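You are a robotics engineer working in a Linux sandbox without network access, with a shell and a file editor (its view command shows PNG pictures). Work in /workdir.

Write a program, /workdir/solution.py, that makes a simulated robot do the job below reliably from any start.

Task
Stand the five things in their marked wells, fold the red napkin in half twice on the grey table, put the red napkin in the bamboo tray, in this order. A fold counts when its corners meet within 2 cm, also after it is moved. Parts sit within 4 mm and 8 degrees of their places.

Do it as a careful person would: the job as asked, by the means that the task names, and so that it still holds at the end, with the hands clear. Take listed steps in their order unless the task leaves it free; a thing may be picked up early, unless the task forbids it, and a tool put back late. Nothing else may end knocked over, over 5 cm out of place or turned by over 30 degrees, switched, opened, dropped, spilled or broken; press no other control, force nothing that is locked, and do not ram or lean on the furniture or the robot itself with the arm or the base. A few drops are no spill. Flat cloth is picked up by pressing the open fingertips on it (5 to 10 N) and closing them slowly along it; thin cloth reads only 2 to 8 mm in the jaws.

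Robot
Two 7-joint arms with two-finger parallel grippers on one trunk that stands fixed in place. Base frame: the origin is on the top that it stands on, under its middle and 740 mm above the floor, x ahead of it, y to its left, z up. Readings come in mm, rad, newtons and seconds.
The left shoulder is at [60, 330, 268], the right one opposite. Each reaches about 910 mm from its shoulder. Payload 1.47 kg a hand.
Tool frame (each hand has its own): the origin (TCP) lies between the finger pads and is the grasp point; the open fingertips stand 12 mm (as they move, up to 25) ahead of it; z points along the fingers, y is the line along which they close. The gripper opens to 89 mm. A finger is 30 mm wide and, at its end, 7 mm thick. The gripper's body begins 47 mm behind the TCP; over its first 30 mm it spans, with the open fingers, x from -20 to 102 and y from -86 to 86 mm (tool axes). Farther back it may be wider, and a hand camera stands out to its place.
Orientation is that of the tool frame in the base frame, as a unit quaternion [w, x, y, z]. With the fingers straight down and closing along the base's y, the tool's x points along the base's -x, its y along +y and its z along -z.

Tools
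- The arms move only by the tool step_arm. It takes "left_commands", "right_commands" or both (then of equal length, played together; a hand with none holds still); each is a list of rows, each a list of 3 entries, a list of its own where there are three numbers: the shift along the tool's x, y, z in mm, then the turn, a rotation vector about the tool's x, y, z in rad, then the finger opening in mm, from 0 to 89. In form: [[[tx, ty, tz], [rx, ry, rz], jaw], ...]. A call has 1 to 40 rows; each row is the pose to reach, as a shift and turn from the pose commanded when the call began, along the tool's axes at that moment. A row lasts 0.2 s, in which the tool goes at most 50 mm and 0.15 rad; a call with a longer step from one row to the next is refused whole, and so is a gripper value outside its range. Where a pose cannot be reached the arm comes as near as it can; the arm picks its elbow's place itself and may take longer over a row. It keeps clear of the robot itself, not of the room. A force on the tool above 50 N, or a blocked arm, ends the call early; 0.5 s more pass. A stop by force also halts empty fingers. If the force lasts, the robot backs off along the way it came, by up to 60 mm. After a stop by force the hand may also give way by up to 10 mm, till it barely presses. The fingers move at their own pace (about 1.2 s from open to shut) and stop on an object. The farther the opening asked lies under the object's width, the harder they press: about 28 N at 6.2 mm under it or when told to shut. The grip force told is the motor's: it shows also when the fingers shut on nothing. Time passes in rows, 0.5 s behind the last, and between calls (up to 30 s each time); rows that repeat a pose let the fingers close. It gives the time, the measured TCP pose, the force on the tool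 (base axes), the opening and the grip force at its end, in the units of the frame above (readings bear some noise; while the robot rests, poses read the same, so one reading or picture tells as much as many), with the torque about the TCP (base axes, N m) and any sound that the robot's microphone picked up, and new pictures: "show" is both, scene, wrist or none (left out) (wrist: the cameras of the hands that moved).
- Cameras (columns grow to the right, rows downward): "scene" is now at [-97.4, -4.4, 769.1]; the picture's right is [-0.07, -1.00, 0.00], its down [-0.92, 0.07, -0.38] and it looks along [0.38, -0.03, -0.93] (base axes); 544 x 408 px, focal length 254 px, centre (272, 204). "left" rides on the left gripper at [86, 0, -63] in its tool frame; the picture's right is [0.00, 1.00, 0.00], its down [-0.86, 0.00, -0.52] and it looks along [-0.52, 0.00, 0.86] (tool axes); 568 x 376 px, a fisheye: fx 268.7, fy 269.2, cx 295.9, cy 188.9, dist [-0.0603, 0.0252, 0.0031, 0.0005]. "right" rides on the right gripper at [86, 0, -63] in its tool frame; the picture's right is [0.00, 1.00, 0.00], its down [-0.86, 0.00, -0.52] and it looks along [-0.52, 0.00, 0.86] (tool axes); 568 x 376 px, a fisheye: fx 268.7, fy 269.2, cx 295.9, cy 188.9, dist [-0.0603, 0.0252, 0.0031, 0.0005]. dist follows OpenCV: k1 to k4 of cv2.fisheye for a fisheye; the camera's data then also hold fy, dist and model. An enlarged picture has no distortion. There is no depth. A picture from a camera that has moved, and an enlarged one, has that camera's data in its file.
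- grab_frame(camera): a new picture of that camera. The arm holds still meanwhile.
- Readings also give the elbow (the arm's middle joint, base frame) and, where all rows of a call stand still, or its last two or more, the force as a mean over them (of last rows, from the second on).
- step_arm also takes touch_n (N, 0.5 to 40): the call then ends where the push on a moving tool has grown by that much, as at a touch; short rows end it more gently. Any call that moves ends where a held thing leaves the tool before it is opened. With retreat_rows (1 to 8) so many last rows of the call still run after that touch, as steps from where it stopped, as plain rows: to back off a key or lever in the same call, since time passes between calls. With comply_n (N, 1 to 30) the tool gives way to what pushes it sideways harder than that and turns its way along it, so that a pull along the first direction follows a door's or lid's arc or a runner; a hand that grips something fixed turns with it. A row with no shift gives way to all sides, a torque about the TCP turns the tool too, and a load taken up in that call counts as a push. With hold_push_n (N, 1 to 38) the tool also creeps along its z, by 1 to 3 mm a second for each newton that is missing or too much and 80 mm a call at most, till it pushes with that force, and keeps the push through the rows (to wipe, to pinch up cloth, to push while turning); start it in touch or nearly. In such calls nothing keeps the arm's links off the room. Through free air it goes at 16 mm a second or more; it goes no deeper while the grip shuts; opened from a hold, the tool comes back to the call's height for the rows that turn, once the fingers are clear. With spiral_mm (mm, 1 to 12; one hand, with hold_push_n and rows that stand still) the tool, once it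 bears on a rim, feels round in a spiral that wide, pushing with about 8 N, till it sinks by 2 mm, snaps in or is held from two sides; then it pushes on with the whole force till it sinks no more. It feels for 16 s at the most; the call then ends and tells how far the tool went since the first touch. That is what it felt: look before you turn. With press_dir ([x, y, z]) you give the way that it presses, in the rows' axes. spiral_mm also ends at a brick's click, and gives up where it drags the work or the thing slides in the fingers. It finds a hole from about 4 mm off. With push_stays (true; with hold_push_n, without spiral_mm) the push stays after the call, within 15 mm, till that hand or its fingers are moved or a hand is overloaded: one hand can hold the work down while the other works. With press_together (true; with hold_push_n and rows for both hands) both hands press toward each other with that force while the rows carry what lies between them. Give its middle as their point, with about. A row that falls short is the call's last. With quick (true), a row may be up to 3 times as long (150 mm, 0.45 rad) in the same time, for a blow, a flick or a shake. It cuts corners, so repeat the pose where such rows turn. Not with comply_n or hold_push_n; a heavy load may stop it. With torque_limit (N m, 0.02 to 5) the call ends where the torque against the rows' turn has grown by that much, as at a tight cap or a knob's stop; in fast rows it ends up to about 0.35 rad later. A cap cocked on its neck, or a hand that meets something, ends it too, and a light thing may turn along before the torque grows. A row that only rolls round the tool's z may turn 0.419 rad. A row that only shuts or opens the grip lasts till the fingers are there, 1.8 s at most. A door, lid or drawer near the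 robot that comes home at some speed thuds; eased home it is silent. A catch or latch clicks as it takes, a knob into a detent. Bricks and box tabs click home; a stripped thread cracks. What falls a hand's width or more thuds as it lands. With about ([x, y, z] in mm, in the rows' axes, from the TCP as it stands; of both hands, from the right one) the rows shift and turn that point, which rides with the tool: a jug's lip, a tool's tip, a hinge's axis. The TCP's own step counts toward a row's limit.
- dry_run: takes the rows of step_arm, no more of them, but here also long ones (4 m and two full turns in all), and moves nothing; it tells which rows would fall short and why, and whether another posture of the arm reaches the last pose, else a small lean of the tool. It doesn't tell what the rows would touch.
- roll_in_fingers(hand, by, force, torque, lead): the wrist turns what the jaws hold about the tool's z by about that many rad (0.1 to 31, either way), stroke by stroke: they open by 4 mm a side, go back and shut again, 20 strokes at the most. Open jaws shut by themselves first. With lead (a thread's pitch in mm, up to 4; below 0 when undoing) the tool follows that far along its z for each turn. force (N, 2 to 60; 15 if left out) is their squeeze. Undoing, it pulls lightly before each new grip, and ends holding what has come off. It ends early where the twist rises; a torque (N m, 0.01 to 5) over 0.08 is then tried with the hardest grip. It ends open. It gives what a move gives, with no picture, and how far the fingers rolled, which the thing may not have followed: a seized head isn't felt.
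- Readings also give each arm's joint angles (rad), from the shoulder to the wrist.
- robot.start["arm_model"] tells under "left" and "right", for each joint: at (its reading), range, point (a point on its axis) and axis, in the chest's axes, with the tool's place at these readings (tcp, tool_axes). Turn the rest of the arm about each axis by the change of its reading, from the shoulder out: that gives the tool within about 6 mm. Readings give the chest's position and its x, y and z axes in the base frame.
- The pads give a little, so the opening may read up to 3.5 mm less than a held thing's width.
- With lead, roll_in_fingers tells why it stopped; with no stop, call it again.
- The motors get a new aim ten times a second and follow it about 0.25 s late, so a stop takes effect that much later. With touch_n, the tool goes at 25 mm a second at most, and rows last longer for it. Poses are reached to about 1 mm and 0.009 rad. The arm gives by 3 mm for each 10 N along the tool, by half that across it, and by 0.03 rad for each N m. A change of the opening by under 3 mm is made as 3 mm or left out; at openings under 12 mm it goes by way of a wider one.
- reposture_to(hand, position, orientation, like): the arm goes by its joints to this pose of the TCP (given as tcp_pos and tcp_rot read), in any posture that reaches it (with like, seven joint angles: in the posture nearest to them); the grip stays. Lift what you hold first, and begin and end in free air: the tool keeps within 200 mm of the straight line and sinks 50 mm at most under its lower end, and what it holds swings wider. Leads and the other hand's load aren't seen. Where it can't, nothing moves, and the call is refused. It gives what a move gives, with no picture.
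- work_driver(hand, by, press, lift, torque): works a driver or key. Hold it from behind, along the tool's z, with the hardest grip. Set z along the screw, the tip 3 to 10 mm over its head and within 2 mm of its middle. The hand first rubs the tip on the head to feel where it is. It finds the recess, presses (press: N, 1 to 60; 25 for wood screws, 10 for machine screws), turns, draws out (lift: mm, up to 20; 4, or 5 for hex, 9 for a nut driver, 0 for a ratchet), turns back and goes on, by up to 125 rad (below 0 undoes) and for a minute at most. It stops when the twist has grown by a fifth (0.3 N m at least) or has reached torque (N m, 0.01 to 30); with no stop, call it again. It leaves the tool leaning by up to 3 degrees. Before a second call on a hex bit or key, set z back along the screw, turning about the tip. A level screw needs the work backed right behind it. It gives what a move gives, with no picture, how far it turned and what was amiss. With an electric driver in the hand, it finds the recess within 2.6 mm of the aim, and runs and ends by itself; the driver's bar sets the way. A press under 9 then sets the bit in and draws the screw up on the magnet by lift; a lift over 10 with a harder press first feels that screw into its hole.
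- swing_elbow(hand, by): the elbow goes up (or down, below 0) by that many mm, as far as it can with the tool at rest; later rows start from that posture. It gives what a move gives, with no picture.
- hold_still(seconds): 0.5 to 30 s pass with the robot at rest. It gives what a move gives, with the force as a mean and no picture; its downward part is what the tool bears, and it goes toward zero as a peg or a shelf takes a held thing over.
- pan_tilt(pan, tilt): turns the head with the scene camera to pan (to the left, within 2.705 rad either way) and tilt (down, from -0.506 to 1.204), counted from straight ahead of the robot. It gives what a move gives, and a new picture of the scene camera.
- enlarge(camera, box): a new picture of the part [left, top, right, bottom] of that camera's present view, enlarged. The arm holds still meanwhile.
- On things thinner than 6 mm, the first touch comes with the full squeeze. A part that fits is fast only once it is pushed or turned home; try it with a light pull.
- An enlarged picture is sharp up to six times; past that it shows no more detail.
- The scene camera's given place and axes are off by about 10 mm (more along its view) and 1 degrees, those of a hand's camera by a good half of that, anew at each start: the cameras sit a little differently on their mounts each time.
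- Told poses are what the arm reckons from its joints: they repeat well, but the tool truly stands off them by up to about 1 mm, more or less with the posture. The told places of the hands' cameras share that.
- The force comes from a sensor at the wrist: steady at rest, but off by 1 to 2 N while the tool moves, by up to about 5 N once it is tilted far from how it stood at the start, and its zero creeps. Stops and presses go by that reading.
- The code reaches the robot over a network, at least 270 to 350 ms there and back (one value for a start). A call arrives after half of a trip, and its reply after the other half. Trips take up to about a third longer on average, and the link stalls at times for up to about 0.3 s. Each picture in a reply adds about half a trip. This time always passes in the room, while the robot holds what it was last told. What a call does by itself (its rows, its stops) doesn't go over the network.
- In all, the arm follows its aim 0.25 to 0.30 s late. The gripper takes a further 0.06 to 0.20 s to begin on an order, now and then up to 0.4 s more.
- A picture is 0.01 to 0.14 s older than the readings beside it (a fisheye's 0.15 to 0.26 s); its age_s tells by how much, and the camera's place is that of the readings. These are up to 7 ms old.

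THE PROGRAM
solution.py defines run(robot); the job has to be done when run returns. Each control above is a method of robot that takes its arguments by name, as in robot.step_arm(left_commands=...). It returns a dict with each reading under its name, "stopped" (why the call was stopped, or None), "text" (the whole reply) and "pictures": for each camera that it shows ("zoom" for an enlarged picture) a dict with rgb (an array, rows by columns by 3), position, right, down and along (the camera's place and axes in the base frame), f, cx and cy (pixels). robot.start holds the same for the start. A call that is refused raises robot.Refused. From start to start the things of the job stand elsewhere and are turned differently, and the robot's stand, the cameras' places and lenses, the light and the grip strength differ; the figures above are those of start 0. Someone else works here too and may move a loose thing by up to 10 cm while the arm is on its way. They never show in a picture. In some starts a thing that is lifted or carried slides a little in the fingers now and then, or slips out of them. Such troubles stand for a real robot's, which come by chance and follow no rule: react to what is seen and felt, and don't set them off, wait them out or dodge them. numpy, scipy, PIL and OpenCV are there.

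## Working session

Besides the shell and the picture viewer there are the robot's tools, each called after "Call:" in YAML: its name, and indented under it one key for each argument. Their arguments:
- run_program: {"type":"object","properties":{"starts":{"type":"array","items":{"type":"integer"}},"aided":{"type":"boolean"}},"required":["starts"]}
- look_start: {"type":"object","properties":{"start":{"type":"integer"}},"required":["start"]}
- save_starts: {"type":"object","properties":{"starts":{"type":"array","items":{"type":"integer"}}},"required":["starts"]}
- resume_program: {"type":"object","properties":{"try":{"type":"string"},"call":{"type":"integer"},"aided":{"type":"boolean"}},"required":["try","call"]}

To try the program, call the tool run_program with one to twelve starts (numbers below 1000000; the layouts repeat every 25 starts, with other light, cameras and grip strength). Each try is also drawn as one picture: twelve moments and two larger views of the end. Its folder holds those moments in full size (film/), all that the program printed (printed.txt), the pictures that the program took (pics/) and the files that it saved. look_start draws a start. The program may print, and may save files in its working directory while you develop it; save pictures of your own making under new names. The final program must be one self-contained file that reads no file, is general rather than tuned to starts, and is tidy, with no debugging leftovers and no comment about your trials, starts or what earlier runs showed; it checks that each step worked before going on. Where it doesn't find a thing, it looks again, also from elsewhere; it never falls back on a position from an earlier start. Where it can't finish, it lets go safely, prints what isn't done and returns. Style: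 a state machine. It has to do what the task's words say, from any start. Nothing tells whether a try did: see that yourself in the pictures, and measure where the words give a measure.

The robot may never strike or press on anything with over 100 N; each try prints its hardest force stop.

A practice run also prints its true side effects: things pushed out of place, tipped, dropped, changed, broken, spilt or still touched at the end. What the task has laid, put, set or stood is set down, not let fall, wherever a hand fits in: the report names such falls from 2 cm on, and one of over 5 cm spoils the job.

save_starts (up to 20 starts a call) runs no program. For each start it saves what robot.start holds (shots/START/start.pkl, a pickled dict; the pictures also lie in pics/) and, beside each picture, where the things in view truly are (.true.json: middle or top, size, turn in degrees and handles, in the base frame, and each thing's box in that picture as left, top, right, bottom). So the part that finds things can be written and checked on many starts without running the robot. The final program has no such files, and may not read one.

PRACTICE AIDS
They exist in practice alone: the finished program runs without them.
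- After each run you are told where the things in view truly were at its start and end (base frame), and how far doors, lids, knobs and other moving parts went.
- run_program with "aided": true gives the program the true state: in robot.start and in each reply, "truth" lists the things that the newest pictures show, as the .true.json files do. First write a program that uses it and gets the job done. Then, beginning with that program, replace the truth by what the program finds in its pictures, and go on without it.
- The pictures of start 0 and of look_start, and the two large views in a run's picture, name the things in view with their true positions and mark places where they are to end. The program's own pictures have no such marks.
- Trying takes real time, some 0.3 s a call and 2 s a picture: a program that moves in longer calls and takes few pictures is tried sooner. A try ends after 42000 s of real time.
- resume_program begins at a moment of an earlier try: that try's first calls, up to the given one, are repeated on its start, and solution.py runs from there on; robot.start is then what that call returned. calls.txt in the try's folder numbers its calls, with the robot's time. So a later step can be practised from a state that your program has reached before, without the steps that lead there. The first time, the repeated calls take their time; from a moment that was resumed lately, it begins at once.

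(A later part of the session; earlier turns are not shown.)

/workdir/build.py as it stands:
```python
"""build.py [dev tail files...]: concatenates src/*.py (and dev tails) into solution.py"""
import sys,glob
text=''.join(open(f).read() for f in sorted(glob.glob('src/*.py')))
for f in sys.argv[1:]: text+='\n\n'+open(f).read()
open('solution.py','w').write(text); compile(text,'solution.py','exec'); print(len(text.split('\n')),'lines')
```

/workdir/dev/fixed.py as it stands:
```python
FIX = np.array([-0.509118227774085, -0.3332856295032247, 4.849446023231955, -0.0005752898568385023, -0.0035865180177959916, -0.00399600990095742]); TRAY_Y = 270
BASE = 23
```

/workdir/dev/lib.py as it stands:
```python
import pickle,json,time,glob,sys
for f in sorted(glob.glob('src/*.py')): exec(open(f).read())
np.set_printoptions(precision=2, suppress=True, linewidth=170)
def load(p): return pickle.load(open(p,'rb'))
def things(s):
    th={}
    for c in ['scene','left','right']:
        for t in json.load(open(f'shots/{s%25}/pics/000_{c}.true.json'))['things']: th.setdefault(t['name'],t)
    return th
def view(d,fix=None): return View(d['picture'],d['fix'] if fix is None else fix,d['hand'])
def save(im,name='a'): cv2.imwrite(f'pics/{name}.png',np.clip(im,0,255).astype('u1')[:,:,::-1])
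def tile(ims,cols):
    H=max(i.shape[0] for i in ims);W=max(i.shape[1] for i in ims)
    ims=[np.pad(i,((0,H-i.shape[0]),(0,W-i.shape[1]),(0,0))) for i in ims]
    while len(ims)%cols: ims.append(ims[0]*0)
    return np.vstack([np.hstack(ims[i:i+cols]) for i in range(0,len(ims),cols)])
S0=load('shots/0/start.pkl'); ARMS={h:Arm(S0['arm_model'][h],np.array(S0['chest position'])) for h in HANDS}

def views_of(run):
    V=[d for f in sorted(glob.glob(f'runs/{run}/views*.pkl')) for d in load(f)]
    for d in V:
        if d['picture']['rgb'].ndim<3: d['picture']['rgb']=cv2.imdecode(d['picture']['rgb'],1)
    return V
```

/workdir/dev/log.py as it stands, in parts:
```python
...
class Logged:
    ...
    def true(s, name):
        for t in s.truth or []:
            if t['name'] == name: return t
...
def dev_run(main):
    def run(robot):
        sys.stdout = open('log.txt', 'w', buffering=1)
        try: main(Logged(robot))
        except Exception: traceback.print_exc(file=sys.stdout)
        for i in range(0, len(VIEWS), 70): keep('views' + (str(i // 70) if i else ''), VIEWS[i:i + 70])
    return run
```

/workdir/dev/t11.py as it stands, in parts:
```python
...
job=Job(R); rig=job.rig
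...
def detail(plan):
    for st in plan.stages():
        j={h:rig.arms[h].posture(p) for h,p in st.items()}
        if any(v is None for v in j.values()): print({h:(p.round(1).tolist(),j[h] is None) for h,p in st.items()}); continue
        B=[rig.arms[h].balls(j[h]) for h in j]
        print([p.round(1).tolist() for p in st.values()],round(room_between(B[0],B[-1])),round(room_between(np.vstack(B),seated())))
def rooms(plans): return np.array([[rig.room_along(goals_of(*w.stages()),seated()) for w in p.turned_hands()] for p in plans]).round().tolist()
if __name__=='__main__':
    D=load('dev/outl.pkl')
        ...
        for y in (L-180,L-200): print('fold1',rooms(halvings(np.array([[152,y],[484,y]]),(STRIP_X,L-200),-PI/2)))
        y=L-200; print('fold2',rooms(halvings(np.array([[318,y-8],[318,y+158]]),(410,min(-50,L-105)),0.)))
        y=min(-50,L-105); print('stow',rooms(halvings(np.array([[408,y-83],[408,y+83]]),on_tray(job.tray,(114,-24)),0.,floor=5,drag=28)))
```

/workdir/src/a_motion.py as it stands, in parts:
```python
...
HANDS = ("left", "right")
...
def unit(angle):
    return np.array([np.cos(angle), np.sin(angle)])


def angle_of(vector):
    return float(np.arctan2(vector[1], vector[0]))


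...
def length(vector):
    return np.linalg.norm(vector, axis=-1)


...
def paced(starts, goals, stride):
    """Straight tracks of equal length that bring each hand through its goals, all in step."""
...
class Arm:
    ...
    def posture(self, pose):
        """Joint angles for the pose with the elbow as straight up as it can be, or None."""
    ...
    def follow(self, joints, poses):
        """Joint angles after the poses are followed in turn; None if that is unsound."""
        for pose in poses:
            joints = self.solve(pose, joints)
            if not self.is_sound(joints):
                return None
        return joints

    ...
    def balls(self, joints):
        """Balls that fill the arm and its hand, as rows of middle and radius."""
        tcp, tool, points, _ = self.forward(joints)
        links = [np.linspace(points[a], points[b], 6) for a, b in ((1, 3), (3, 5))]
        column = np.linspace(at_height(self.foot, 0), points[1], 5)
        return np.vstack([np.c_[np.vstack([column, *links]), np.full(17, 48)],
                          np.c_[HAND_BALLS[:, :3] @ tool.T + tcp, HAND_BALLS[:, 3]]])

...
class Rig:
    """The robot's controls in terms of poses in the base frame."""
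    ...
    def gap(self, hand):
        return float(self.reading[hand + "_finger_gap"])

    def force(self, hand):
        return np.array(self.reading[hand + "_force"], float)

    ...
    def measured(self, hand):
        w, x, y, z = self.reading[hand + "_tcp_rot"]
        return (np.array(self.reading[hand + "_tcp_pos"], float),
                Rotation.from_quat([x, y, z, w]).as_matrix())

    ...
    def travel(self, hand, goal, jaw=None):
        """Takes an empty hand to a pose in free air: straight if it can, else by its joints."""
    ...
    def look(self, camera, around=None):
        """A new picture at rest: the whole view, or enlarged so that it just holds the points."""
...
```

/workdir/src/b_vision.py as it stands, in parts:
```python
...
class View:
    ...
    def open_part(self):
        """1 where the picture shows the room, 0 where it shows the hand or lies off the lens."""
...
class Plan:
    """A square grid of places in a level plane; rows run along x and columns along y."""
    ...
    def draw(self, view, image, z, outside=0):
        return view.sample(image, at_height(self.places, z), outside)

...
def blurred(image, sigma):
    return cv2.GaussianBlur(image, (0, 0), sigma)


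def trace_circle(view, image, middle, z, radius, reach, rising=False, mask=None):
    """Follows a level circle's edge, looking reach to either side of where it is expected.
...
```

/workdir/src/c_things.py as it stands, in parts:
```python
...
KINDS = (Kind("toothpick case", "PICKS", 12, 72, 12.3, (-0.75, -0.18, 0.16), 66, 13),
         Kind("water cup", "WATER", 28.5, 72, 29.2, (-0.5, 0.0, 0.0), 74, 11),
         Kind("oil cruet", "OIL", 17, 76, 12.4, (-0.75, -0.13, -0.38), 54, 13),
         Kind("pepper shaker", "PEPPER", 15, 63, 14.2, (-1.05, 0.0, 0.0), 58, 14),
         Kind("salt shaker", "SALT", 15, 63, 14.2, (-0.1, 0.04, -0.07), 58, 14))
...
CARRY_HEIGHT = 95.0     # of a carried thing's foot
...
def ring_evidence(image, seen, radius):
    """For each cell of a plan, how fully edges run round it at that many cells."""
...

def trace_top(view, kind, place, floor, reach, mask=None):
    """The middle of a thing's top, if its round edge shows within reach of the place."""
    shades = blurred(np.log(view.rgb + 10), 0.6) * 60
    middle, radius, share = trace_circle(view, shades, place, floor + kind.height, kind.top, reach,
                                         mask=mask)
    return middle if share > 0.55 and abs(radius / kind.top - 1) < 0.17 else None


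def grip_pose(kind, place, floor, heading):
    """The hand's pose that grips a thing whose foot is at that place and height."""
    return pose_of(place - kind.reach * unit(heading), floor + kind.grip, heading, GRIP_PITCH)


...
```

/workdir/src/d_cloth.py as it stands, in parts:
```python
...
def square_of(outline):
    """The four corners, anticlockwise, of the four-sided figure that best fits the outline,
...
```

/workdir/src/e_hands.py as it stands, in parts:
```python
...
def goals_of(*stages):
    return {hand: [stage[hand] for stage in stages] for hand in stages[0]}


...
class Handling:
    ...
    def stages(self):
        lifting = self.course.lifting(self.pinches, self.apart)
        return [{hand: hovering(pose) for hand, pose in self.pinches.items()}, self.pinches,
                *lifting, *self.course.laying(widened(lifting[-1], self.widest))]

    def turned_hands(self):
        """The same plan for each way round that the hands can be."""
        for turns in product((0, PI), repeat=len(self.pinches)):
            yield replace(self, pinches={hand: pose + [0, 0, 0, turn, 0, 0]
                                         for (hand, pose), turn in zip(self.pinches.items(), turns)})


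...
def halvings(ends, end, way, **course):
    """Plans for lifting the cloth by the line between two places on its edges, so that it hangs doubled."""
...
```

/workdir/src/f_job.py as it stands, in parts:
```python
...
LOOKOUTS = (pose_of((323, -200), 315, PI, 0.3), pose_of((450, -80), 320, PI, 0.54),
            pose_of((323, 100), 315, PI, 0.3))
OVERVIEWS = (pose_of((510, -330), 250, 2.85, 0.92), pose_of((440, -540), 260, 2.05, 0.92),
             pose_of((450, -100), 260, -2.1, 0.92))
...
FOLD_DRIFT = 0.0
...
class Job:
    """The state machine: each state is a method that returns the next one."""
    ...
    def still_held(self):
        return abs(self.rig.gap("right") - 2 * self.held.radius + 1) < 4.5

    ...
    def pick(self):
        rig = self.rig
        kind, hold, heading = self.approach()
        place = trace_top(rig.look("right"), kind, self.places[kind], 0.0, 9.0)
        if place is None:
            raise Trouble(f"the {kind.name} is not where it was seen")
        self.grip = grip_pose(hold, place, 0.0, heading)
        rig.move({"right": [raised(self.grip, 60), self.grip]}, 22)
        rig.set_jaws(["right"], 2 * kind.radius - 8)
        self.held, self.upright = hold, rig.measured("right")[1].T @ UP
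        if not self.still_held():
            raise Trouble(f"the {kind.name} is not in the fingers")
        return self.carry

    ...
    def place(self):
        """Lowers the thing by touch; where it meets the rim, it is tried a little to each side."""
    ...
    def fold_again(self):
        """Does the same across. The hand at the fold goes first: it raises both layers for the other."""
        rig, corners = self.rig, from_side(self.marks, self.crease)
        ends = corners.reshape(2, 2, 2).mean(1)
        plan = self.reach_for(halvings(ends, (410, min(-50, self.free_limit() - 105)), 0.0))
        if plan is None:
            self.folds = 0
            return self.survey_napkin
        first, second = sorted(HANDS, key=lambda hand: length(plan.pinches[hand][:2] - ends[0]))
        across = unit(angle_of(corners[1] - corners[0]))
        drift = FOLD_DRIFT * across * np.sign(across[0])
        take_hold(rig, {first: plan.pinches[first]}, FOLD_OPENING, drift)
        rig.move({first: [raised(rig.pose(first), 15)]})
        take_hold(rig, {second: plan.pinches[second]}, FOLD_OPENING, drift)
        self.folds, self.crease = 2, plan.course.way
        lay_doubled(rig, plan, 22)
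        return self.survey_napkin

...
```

```bash
cd /workdir && cat > dev/t12.py <<'EOF'
src=open('dev/t11.py').read(); exec(src[:src.index("if __name__")])
job.tray=np.array([300.5,270,0.]); y=-100
P=list(halvings(np.array([[318,y-8],[318,y+158]]),(410,-50),0.)[1].turned_hands())[1]; detail(P)
goals=goals_of(*P.stages()); tracks = paced({hand: poses[0] for hand, poses in goals.items()}, goals, 70)
j={h:rig.arms[h].posture(goals[h][0]) for h in HANDS}
for st in zip(*tracks.values()):
    j={h:rig.arms[h].follow(j[h],[p]) for h,p in zip(HANDS,st)}; a,b=[rig.arms[h].balls(j[h]) for h in HANDS]
    D=length(a[:, None, :3] - b[:, :3]) - a[:, 3:] - b[:, 3]; print(round(D.min()),np.array(np.unravel_index(D.argmin(),D.shape)),end='; ')
EOF
python3 dev/t12.py
```

```text
[[318.0, 42.0, 170.0, 1.6, 0.0, 0.0], [318.0, -92.0, 170.0, 4.7, 0.0, 0.0]] 38 47
[[318.0, 42.0, 33.0, 1.6, 0.0, 0.0], [318.0, -92.0, 33.0, 4.7, 0.0, 0.0]] 38 47
[[318.0, 39.5, 66.0, 1.6, 0.0, 0.0], [318.0, -89.5, 66.0, 4.7, 0.0, 0.0]] 33 47
[[318.0, 39.5, 115.5, 1.6, 0.0, 0.0], [318.0, -89.5, 115.5, 4.7, 0.0, 0.0]] 34 47
[[309.8, 37.5, 165.0, 1.6, 0.0, 0.0], [309.8, -91.5, 165.0, 4.7, 0.0, 0.0]] 33 47
[[287.1, 32.0, 198.0, 1.6, 0.0, 0.0], [287.1, -97.0, 198.0, 4.7, 0.0, 0.0]] 33 47
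[[251.0, 23.2, 198.0, 1.6, 0.0, 0.0], [251.0, -105.8, 198.0, 4.7, 0.0, -0.0]] 25 47
[[215.0, 14.5, 198.0, 1.6, 0.0, 0.0], [215.0, -114.5, 198.0, 4.7, 0.2, -0.1]] 8 47
[[215.0, 14.5, 198.0, 1.6, 0.0, 0.0], [215.0, -114.5, 198.0, 4.7, 0.2, -0.1]] 8 47
[[235.2, 14.5, 174.0, 1.6, -0.0, 0.1], [235.2, -114.5, 174.0, 4.7, 0.0, -0.1]] 27 47
[[285.0, 14.5, 145.0, 1.6, -0.0, 0.2], [285.0, -114.5, 145.0, 4.7, 0.0, -0.2]] 34 47
[[385.0, 14.5, 55.0, 1.6, -0.0, 0.4], [385.0, -114.5, 55.0, 4.7, 0.0, -0.4]] 33 47
[[410.0, 14.5, 37.0, 1.6, -0.0, 0.5], [410.0, -114.5, 37.0, 4.7, 0.0, -0.5]] 33 47
38 [21 21]; 38 [21 21]; 38 [21 21]; 33 [21 21]; 33 [21 21]; 33 [22 22]; 33 [21 21]; 25 [22 22]; 8 [22 22]; 8 [22 22]; 27 [22 22]; 33 [21 21]; 33 [21 21]; 33 [22 22]; 33 [22 22]; 
```

```bash
cd /workdir && sed -i 's/(410, min(-50, self.free_limit() - 105))/(425, min(-25, self.free_limit() - 85))/' src/f_job.py && sed -i 's/(410,min(-50,L-105))/(425,min(-25,L-85))/; s/y=min(-50,L-105)/y=min(-25,L-85)/; s/408,y/423,y/g' dev/t11.py && python3 dev/t11.py | grep -E "fold2|stow"
cat > dev/trace.py <<'EOF'
# dev: traces states and key functions
def _wrap_state(name):
    f = getattr(Job, name)
    def g(self, *a):
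        self.rig.tag = name; print('STATE', name, self.rig.reading['clock'], 'call', self.rig.robot.n)
        return f(self, *a)
    g.__name__ = name; setattr(Job, name, g)
for _n in 'recover locate_tray measure_wells survey_things pick carry place check_seat survey_napkin spread fold_once fold_again stow check_tray lay_down stand_up'.split():
    if hasattr(Job, _n): _wrap_state(_n)
def _corners(robot):
    t = robot.true('red napkin')
    return None if t is None else np.array(t['own_corners'])
_outl = Job.napkin_outlines
def _outl2(self, *a):
    o = _outl(self, *a); t = self.rig.robot.true('red napkin')
    if t:
        c = np.array(t['own_corners']); print('   TRUE', c.astype(int).tolist(), t['lies_open'], 'top', t['top_z'], 'max', length(c[:, None] - c).max().round())
    sq, stray = square_of(o[len(o) // 2]); print('   square', sq.round().astype(int).tolist(), 'sides', length(sq - np.roll(sq, 1, 0)).round(), 'stray', round(stray, 1))
    self.rig.robot.nap = t
    return o
Job.napkin_outlines = _outl2
_pinch = pinch_cloth
def pinch_cloth(rig, pinches, *a, **k):
    t = getattr(rig.robot, 'nap', None)
    if isinstance(t, dict):
        c = np.array(t['own_corners'])
        print('   pinch', a, {h: (p[:2].round().tolist(), float(round(p[3], 1)), 'corner', int(length(c[:, :2] - p[:2]).argmin()), round(length(c[:, :2] - p[:2]).min())) for h, p in pinches.items()})
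    try: _pinch(rig, pinches, *a, **k)
    finally: print('   pinched', [rig.gap(h) for h in pinches])
_feel = Rig.feel
def _feel2(self, goals, *a):
    r = _feel(self, goals, *a)
    print('   feel', r, [(self.measured(h)[0].round(1).tolist(), float(round(self.measured(h)[0][2] - goals[h][-1][2], 1)), self.force(h).tolist()) for h in goals]); return r
Rig.feel = _feel2
_tt = trace_top
def trace_top(view, kind, place, floor, *a):
    r = _tt(view, kind, place, floor, *a); print('   top', kind.label, floor, None if r is None else r - place); return r
def main(robot):
    job = Job(robot)
    if 'VARY' in globals(): VARY(robot)
    if robot.start['clock'] > 5:
        job.rig.fix['right'] = FIX; job.waiting = []; job.tray = np.array([300.5, TRAY_Y, 0.]); job.wells = {'x': 0}
        job.locate_tray = RESUME(job) if 'RESUME' in globals() else job.locate_tray
    job.run()
run = dev_run(main)
EOF
cat > dev/t14.py <<'EOF'
exec(open('dev/lib.py').read())
import os
for run in ['019_start2','019_start6']+[os.path.basename(d) for d in glob.glob('runs/01[12]_*')]:
    try: V=views_of(run)
    except Exception as e: continue
    for d in V:
        if d.get('tag')=='pick' and d['truth']:
            v=view(d); place,axes,gap=d['hand']
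            k=min(KINDS,key=lambda k:abs(k.opening-gap)); 
            T=[t for t in d['truth'] if t['name'] in [k.name for k in KINDS]]
            t=min(T,key=lambda t:length(np.array(t['middle'][:2])-place[:2]-38*unit(angle_of(axes[:,0])))); k=[k for k in KINDS if k.name==t['name']][0]
            sh=blurred(np.log(v.rgb+10),0.6)*60
            if k.label in('SALT','PEPPER'):
              R=[trace_circle(v,sh,np.array(t['middle'][:2])+o,k.height,k.top,9.) for o in ((0,0),(3,0),(0,3),(-3,-3))]
              print(run,k.label,[((m-t['middle'][:2]).round(1).tolist(),round(float(r),1),round(float(s),2)) for m,r,s in R])
EOF
python3 dev/t14.py; grep -B3 -A3 "not where" runs/019_start0/log.txt | head -20
```

```text
fold2 [[-inf, -inf, -inf, -inf], [-inf, 22.0, -inf, -inf]]
stow [[-inf, -inf, -inf, -inf], [-inf, 22.0, -inf, -inf]]
fold2 [[-inf, -inf, -inf, -inf], [-inf, 24.0, -inf, -inf]]
stow [[-inf, -inf, -inf, -inf], [-inf, 23.0, -inf, -inf]]
fold2 [[-inf, -inf, -inf, -inf], [-inf, 24.0, -inf, -inf]]
stow [[-inf, -inf, -inf, -inf], [-inf, 27.0, -inf, -inf]]
STATE survey_things 190.2 call 105
STATE pick 199.8 call 111
   top SALT 0.0 None
Trouble: the salt shaker is not where it was seen
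STATE recover 206.3 call 115
STATE locate_tray 210.3 call 117
STATE measure_wells 214.3 call 120
STATE survey_things 232.4 call 129
STATE pick 242.9 call 135
   top SALT 0.0 None
Trouble: the salt shaker is not where it was seen
STATE recover 250.2 call 139
STATE locate_tray 253.3 call 141
STATE measure_wells 257.4 call 144
STATE survey_things 275.4 call 153
STATE pick 285.9 call 159
   top SALT 0.0 None
Trouble: the salt shaker is not where it was seen
STATE recover 292.5 call 163
STATE locate_tray 296.5 call 165Traceback (most recent call last):
  File "/workdir/dev/t14.py", line 11, in <module>
    t=min(T,key=lambda t:length(np.array(t['middle'][:2])-place[:2]-38*unit(angle_of(axes[:,0])))); k=[k for k in KINDS if k.name==t['name']][0]
  File "/workdir/dev/t14.py", line 11, in <lambda>
    t=min(T,key=lambda t:length(np.array(t['middle'][:2])-place[:2]-38*unit(angle_of(axes[:,0])))); k=[k for k in KINDS if k.name==t['name']][0]
                                         ~^^^^^^^^^^
KeyError: 'middle'
```

```bash
cd /workdir && sed -i "s/if t\['name'\] in \[k.name for k in KINDS\]\]/if t['name'] in [k.name for k in KINDS] and 'middle' in t]\n            if not T: continue/" dev/t14.py && cat >> dev/t14.py <<'EOF'
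              if k.label=='SALT':
                P=Plan(np.array(t['middle'][:2])-30,np.array(t['middle'][:2])+30,0.25); IM=globals().setdefault('IM',[]); IM.append(P.draw(v,v.rgb,k.height)*(0.5+0.5*P.draw(v,v.open_part(),k.height))[...,None])
save(tile(IM,6))
EOF
python3 dev/t14.py
```

```text
Traceback (most recent call last):
  File "/workdir/dev/t14.py", line 19, in <module>
    save(tile(IM,6))
              ^^
NameError: name 'IM' is not defined
```

View /workdir/pics/a.png

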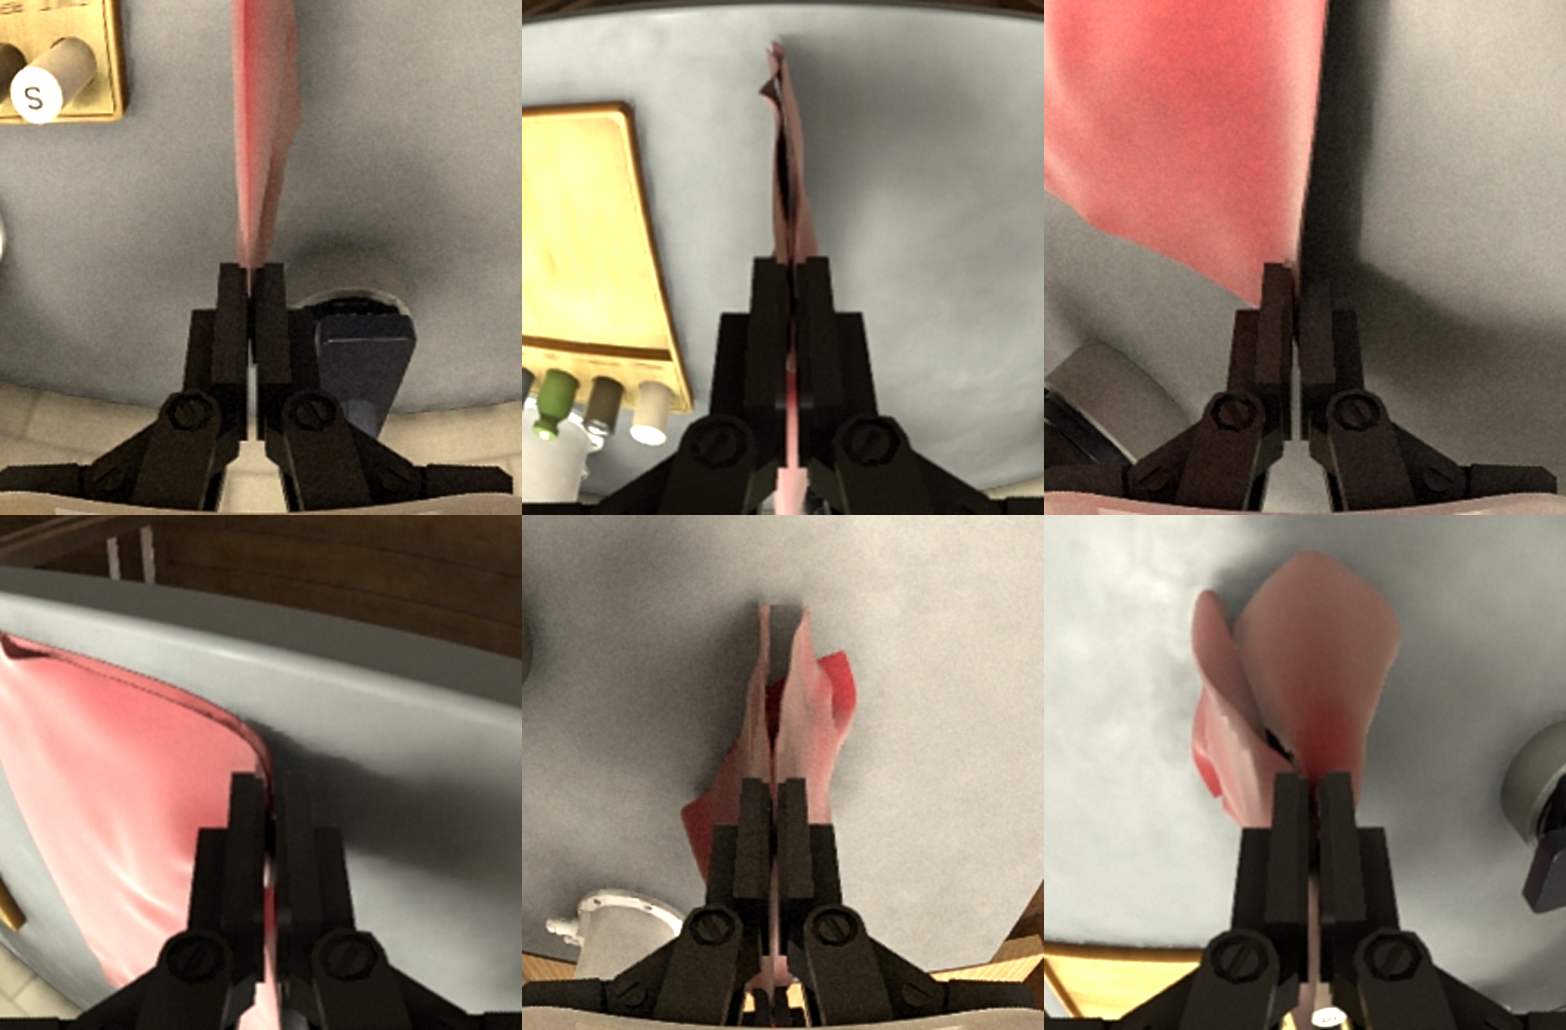

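```bash
cd /workdir && python3 - <<'EOF'
exec(open('dev/lib.py').read())
V=views_of('019_start2'); d=[d for d in V if d['tag']=='pick'][0]; print([t for t in d['truth'] if 'sha' in t['name'] or 'cup' in t['name']][:1])
EOF
```

```text
[{'name': 'salt shaker', 'centre': [344.0, -422.0, 32.0], 'size': [30.0, 30.0, 63.0], 'yaw': -141.0, 'tilt': 0, 'foot_top_z': [0.0, 63.0]}]
```

```bash
cd /workdir && sed -i "s/'middle'/'centre'/g" dev/t14.py && python3 dev/t14.py
```

```text
019_start2 PEPPER [([1.5, -1.3], 13.5, 1.0), ([1.4, -1.3], 13.5, 1.0), ([1.4, -1.3], 13.5, 1.0), ([1.4, -1.3], 13.5, 1.0)]
019_start2 SALT [([0.9, -1.3], 15.2, 0.99), ([5.5, -3.1], 11.3, 0.25), ([1.1, -0.2], 14.5, 0.85), ([-3.3, -4.3], 10.7, 0.43)]
019_start6 PEPPER [([0.7, -2.1], 13.5, 1.0), ([0.6, -2.1], 13.4, 1.0), ([0.7, -2.1], 13.5, 1.0), ([0.7, -2.1], 13.5, 1.0)]
019_start6 SALT [([-3.3, -3.3], 11.6, 0.38), ([3.5, -1.3], 13.0, 0.38), ([1.4, -0.6], 15.2, 1.0), ([-2.5, -3.7], 11.2, 0.35)]
012_start0 PEPPER [([0.9, -1.2], 13.5, 1.0), ([1.0, -1.1], 13.5, 1.0), ([1.0, -1.2], 13.5, 1.0), ([0.9, -1.1], 13.5, 1.0)]
```

```bash
cd /workdir && python3 - <<'EOF'
s=open('src/c_things.py').read()
a=s.index('def trace_top'); b=s.index('def grip_pose')
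s=s[:a]+'''def trace_top(view, kind, place, floor, reach, mask=None):
    """The middle of a thing's top, if its round edge shows within reach of the place."""
    shades, z = blurred(np.log(view.rgb + 10), 0.6), floor + kind.height
    mask = view.open_part() if mask is None else mask
    plan = Plan(place - reach - kind.top - 6, place + reach + kind.top + 6, 1.0)
    evidence = ring_evidence(2 * plan.draw(view, shades, z), plan.draw(view, mask, z), kind.top)
    guess = plan.places.reshape(-1, 2)[np.argmax(evidence * (length(plan.places - place) < reach))]
    middle, radius, share = trace_circle(view, 60 * shades, guess, z, kind.top, 3.0, mask=mask)
    return middle if share > 0.55 and abs(radius / kind.top - 1) < 0.17 else None


'''+s[b:]
open('src/c_things.py','w').write(s)
EOF
cat > dev/t14.py <<'EOF'
exec(open('dev/lib.py').read())
import os
def old(view, kind, place, floor, reach, mask=None):
    shades = blurred(np.log(view.rgb + 10), 0.6) * 60
    middle, radius, share = trace_circle(view, shades, place, floor + kind.height, kind.top, reach, mask=mask)
    return middle if share > 0.55 and abs(radius / kind.top - 1) < 0.17 else None
for run in sys.argv[1:]:
    for d in views_of(run):
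        if d.get('tag') in('pick','place','check_seat') and d['truth']:
            v=view(d); place,axes,gap=d['hand']
            T=[t for t in d['truth'] if t['name'] in [k.name for k in KINDS]]
            t=min(T,key=lambda t:length(np.array(t['centre'][:2])-place[:2]-(38 if d['tag']=='pick' else 13)*unit(angle_of(axes[:,0])))); k=[k for k in KINDS if k.name==t['name']][0]
            c=np.array(t['centre'][:2]); fl={'pick':0,'place':CARRY_HEIGHT,'check_seat':5}[d['tag']]; m=np.ones(v.rgb.shape[:2],'f4') if d['tag']=='place' else None
            f=lambda r:None if r is None else (r-c).round(1).tolist()
            R=[trace_top(v,k,c+o,fl,12.,m) for o in ((0,0),(6,0),(0,6),(-5,-5))]
            print(run[-2:],d['tag'][:5],k.label,f(old(v,k,c,fl,6.,m)),f(R[0]),'spread',None if any(r is None for r in R) else np.ptp(R,axis=0).max().round(1))
EOF
python3 dev/t14.py 019_start2 019_start6
```

```text
t2 pick PICKS [0.2, -1.1] [0.2, -1.1] spread 0.0
t2 place PICKS [3.1, -0.4] [3.1, -0.4] spread 0.0
t2 check PICKS [1.1, -0.6] [1.1, -0.6] spread 0.0
t2 pick WATER [0.6, -1.4] [0.7, -1.4] spread 0.0
t2 place WATER [2.3, -0.7] [2.3, -0.8] spread 0.0
t2 check WATER [1.9, -1.7] [1.8, -1.7] spread 0.0
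t2 pick OIL [1.4, -1.1] [1.4, -1.1] spread 0.0
t2 place OIL [2.1, -0.5] [2.1, -0.5] spread 0.0
t2 check OIL [1.7, -1.4] [1.7, -1.4] spread 0.0
t2 pick PEPPER [1.4, -1.3] [1.5, -1.3] spread 0.0
t2 place PEPPER [2.4, 0.2] [3.1, -0.4] spread 0.0
t2 check PEPPER [1.9, -1.4] [1.9, -1.4] spread 0.0
t2 pick SALT [0.9, -1.3] [0.9, -1.4] spread 0.0
t2 place SALT [2.5, -0.8] [2.0, 0.1] spread 0.0
t2 check SALT [0.8, -0.8] [1.2, -0.7] spread 0.0
t6 pick PICKS [1.2, -1.6] [1.2, -1.6] spread 0.0
t6 place PICKS [1.8, 0.8] [1.8, 0.8] spread 0.0
t6 check PICKS [1.4, 0.2] [1.4, 0.1] spread 0.0
t6 pick WATER [1.8, -0.8] [1.7, -0.9] spread 0.0
t6 place WATER [2.0, 0.7] [2.0, 0.7] spread 0.0
t6 check WATER [1.3, 0.5] [1.2, 0.4] spread 0.0
t6 pick OIL [1.4, -0.7] [1.5, -0.7] spread 0.0
t6 place OIL [2.8, 0.1] [2.8, 0.1] spread 0.0
t6 check OIL [1.9, 0.1] [2.0, 0.2] spread 0.0
t6 pick PEPPER [0.7, -2.1] [0.7, -2.1] spread 0.0
t6 place PEPPER [2.4, 0.7] [2.4, 0.7] spread 0.0
t6 check PEPPER [1.1, 0.2] [1.1, 0.2] spread 0.0
t6 pick SALT [1.4, -0.6] [1.4, -0.6] spread 0.0
t6 place SALT [1.4, 1.2] [1.3, 1.2] spread 0.0
t6 check SALT [0.4, 0.4] [0.5, 0.4] spread 0.0
```

```bash
cd /workdir && sed -i 's/kind, self.places\[kind\], 0.0, 9.0)/kind, self.places[kind], 0.0, 12.0)/' src/f_job.py && cat > dev/v1.py <<'EOF'
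import os
def VARY(robot):
    global FOLD_DRIFT
    s = int(os.getcwd().split('start')[-1]); FOLD_DRIFT = (0.0, 12.0, 23.0)[s % 3]; print('FOLD_DRIFT', FOLD_DRIFT)
_rec = Job.recover
def recover(self):
    held = self.held; lost = held and not self.still_held()
    nxt = _rec(self)
    if lost:
        self.rig.tag = 'lost'
        for pose in (*OVERVIEWS, *LOOKOUTS):
            self.rig.travel('right', pose, 89); self.rig.look('right')
        print('LOST', self.rig.robot.true(held.name))
        if self.rig.robot.true(held.name).get('tilt', 90) > 20: return None
    return nxt
Job.recover = recover
MOST_SPREADS = 6
EOF
python3 build.py dev/log.py dev/fixed.py dev/trace.py dev/v1.py
```

```text
1622 lines
```

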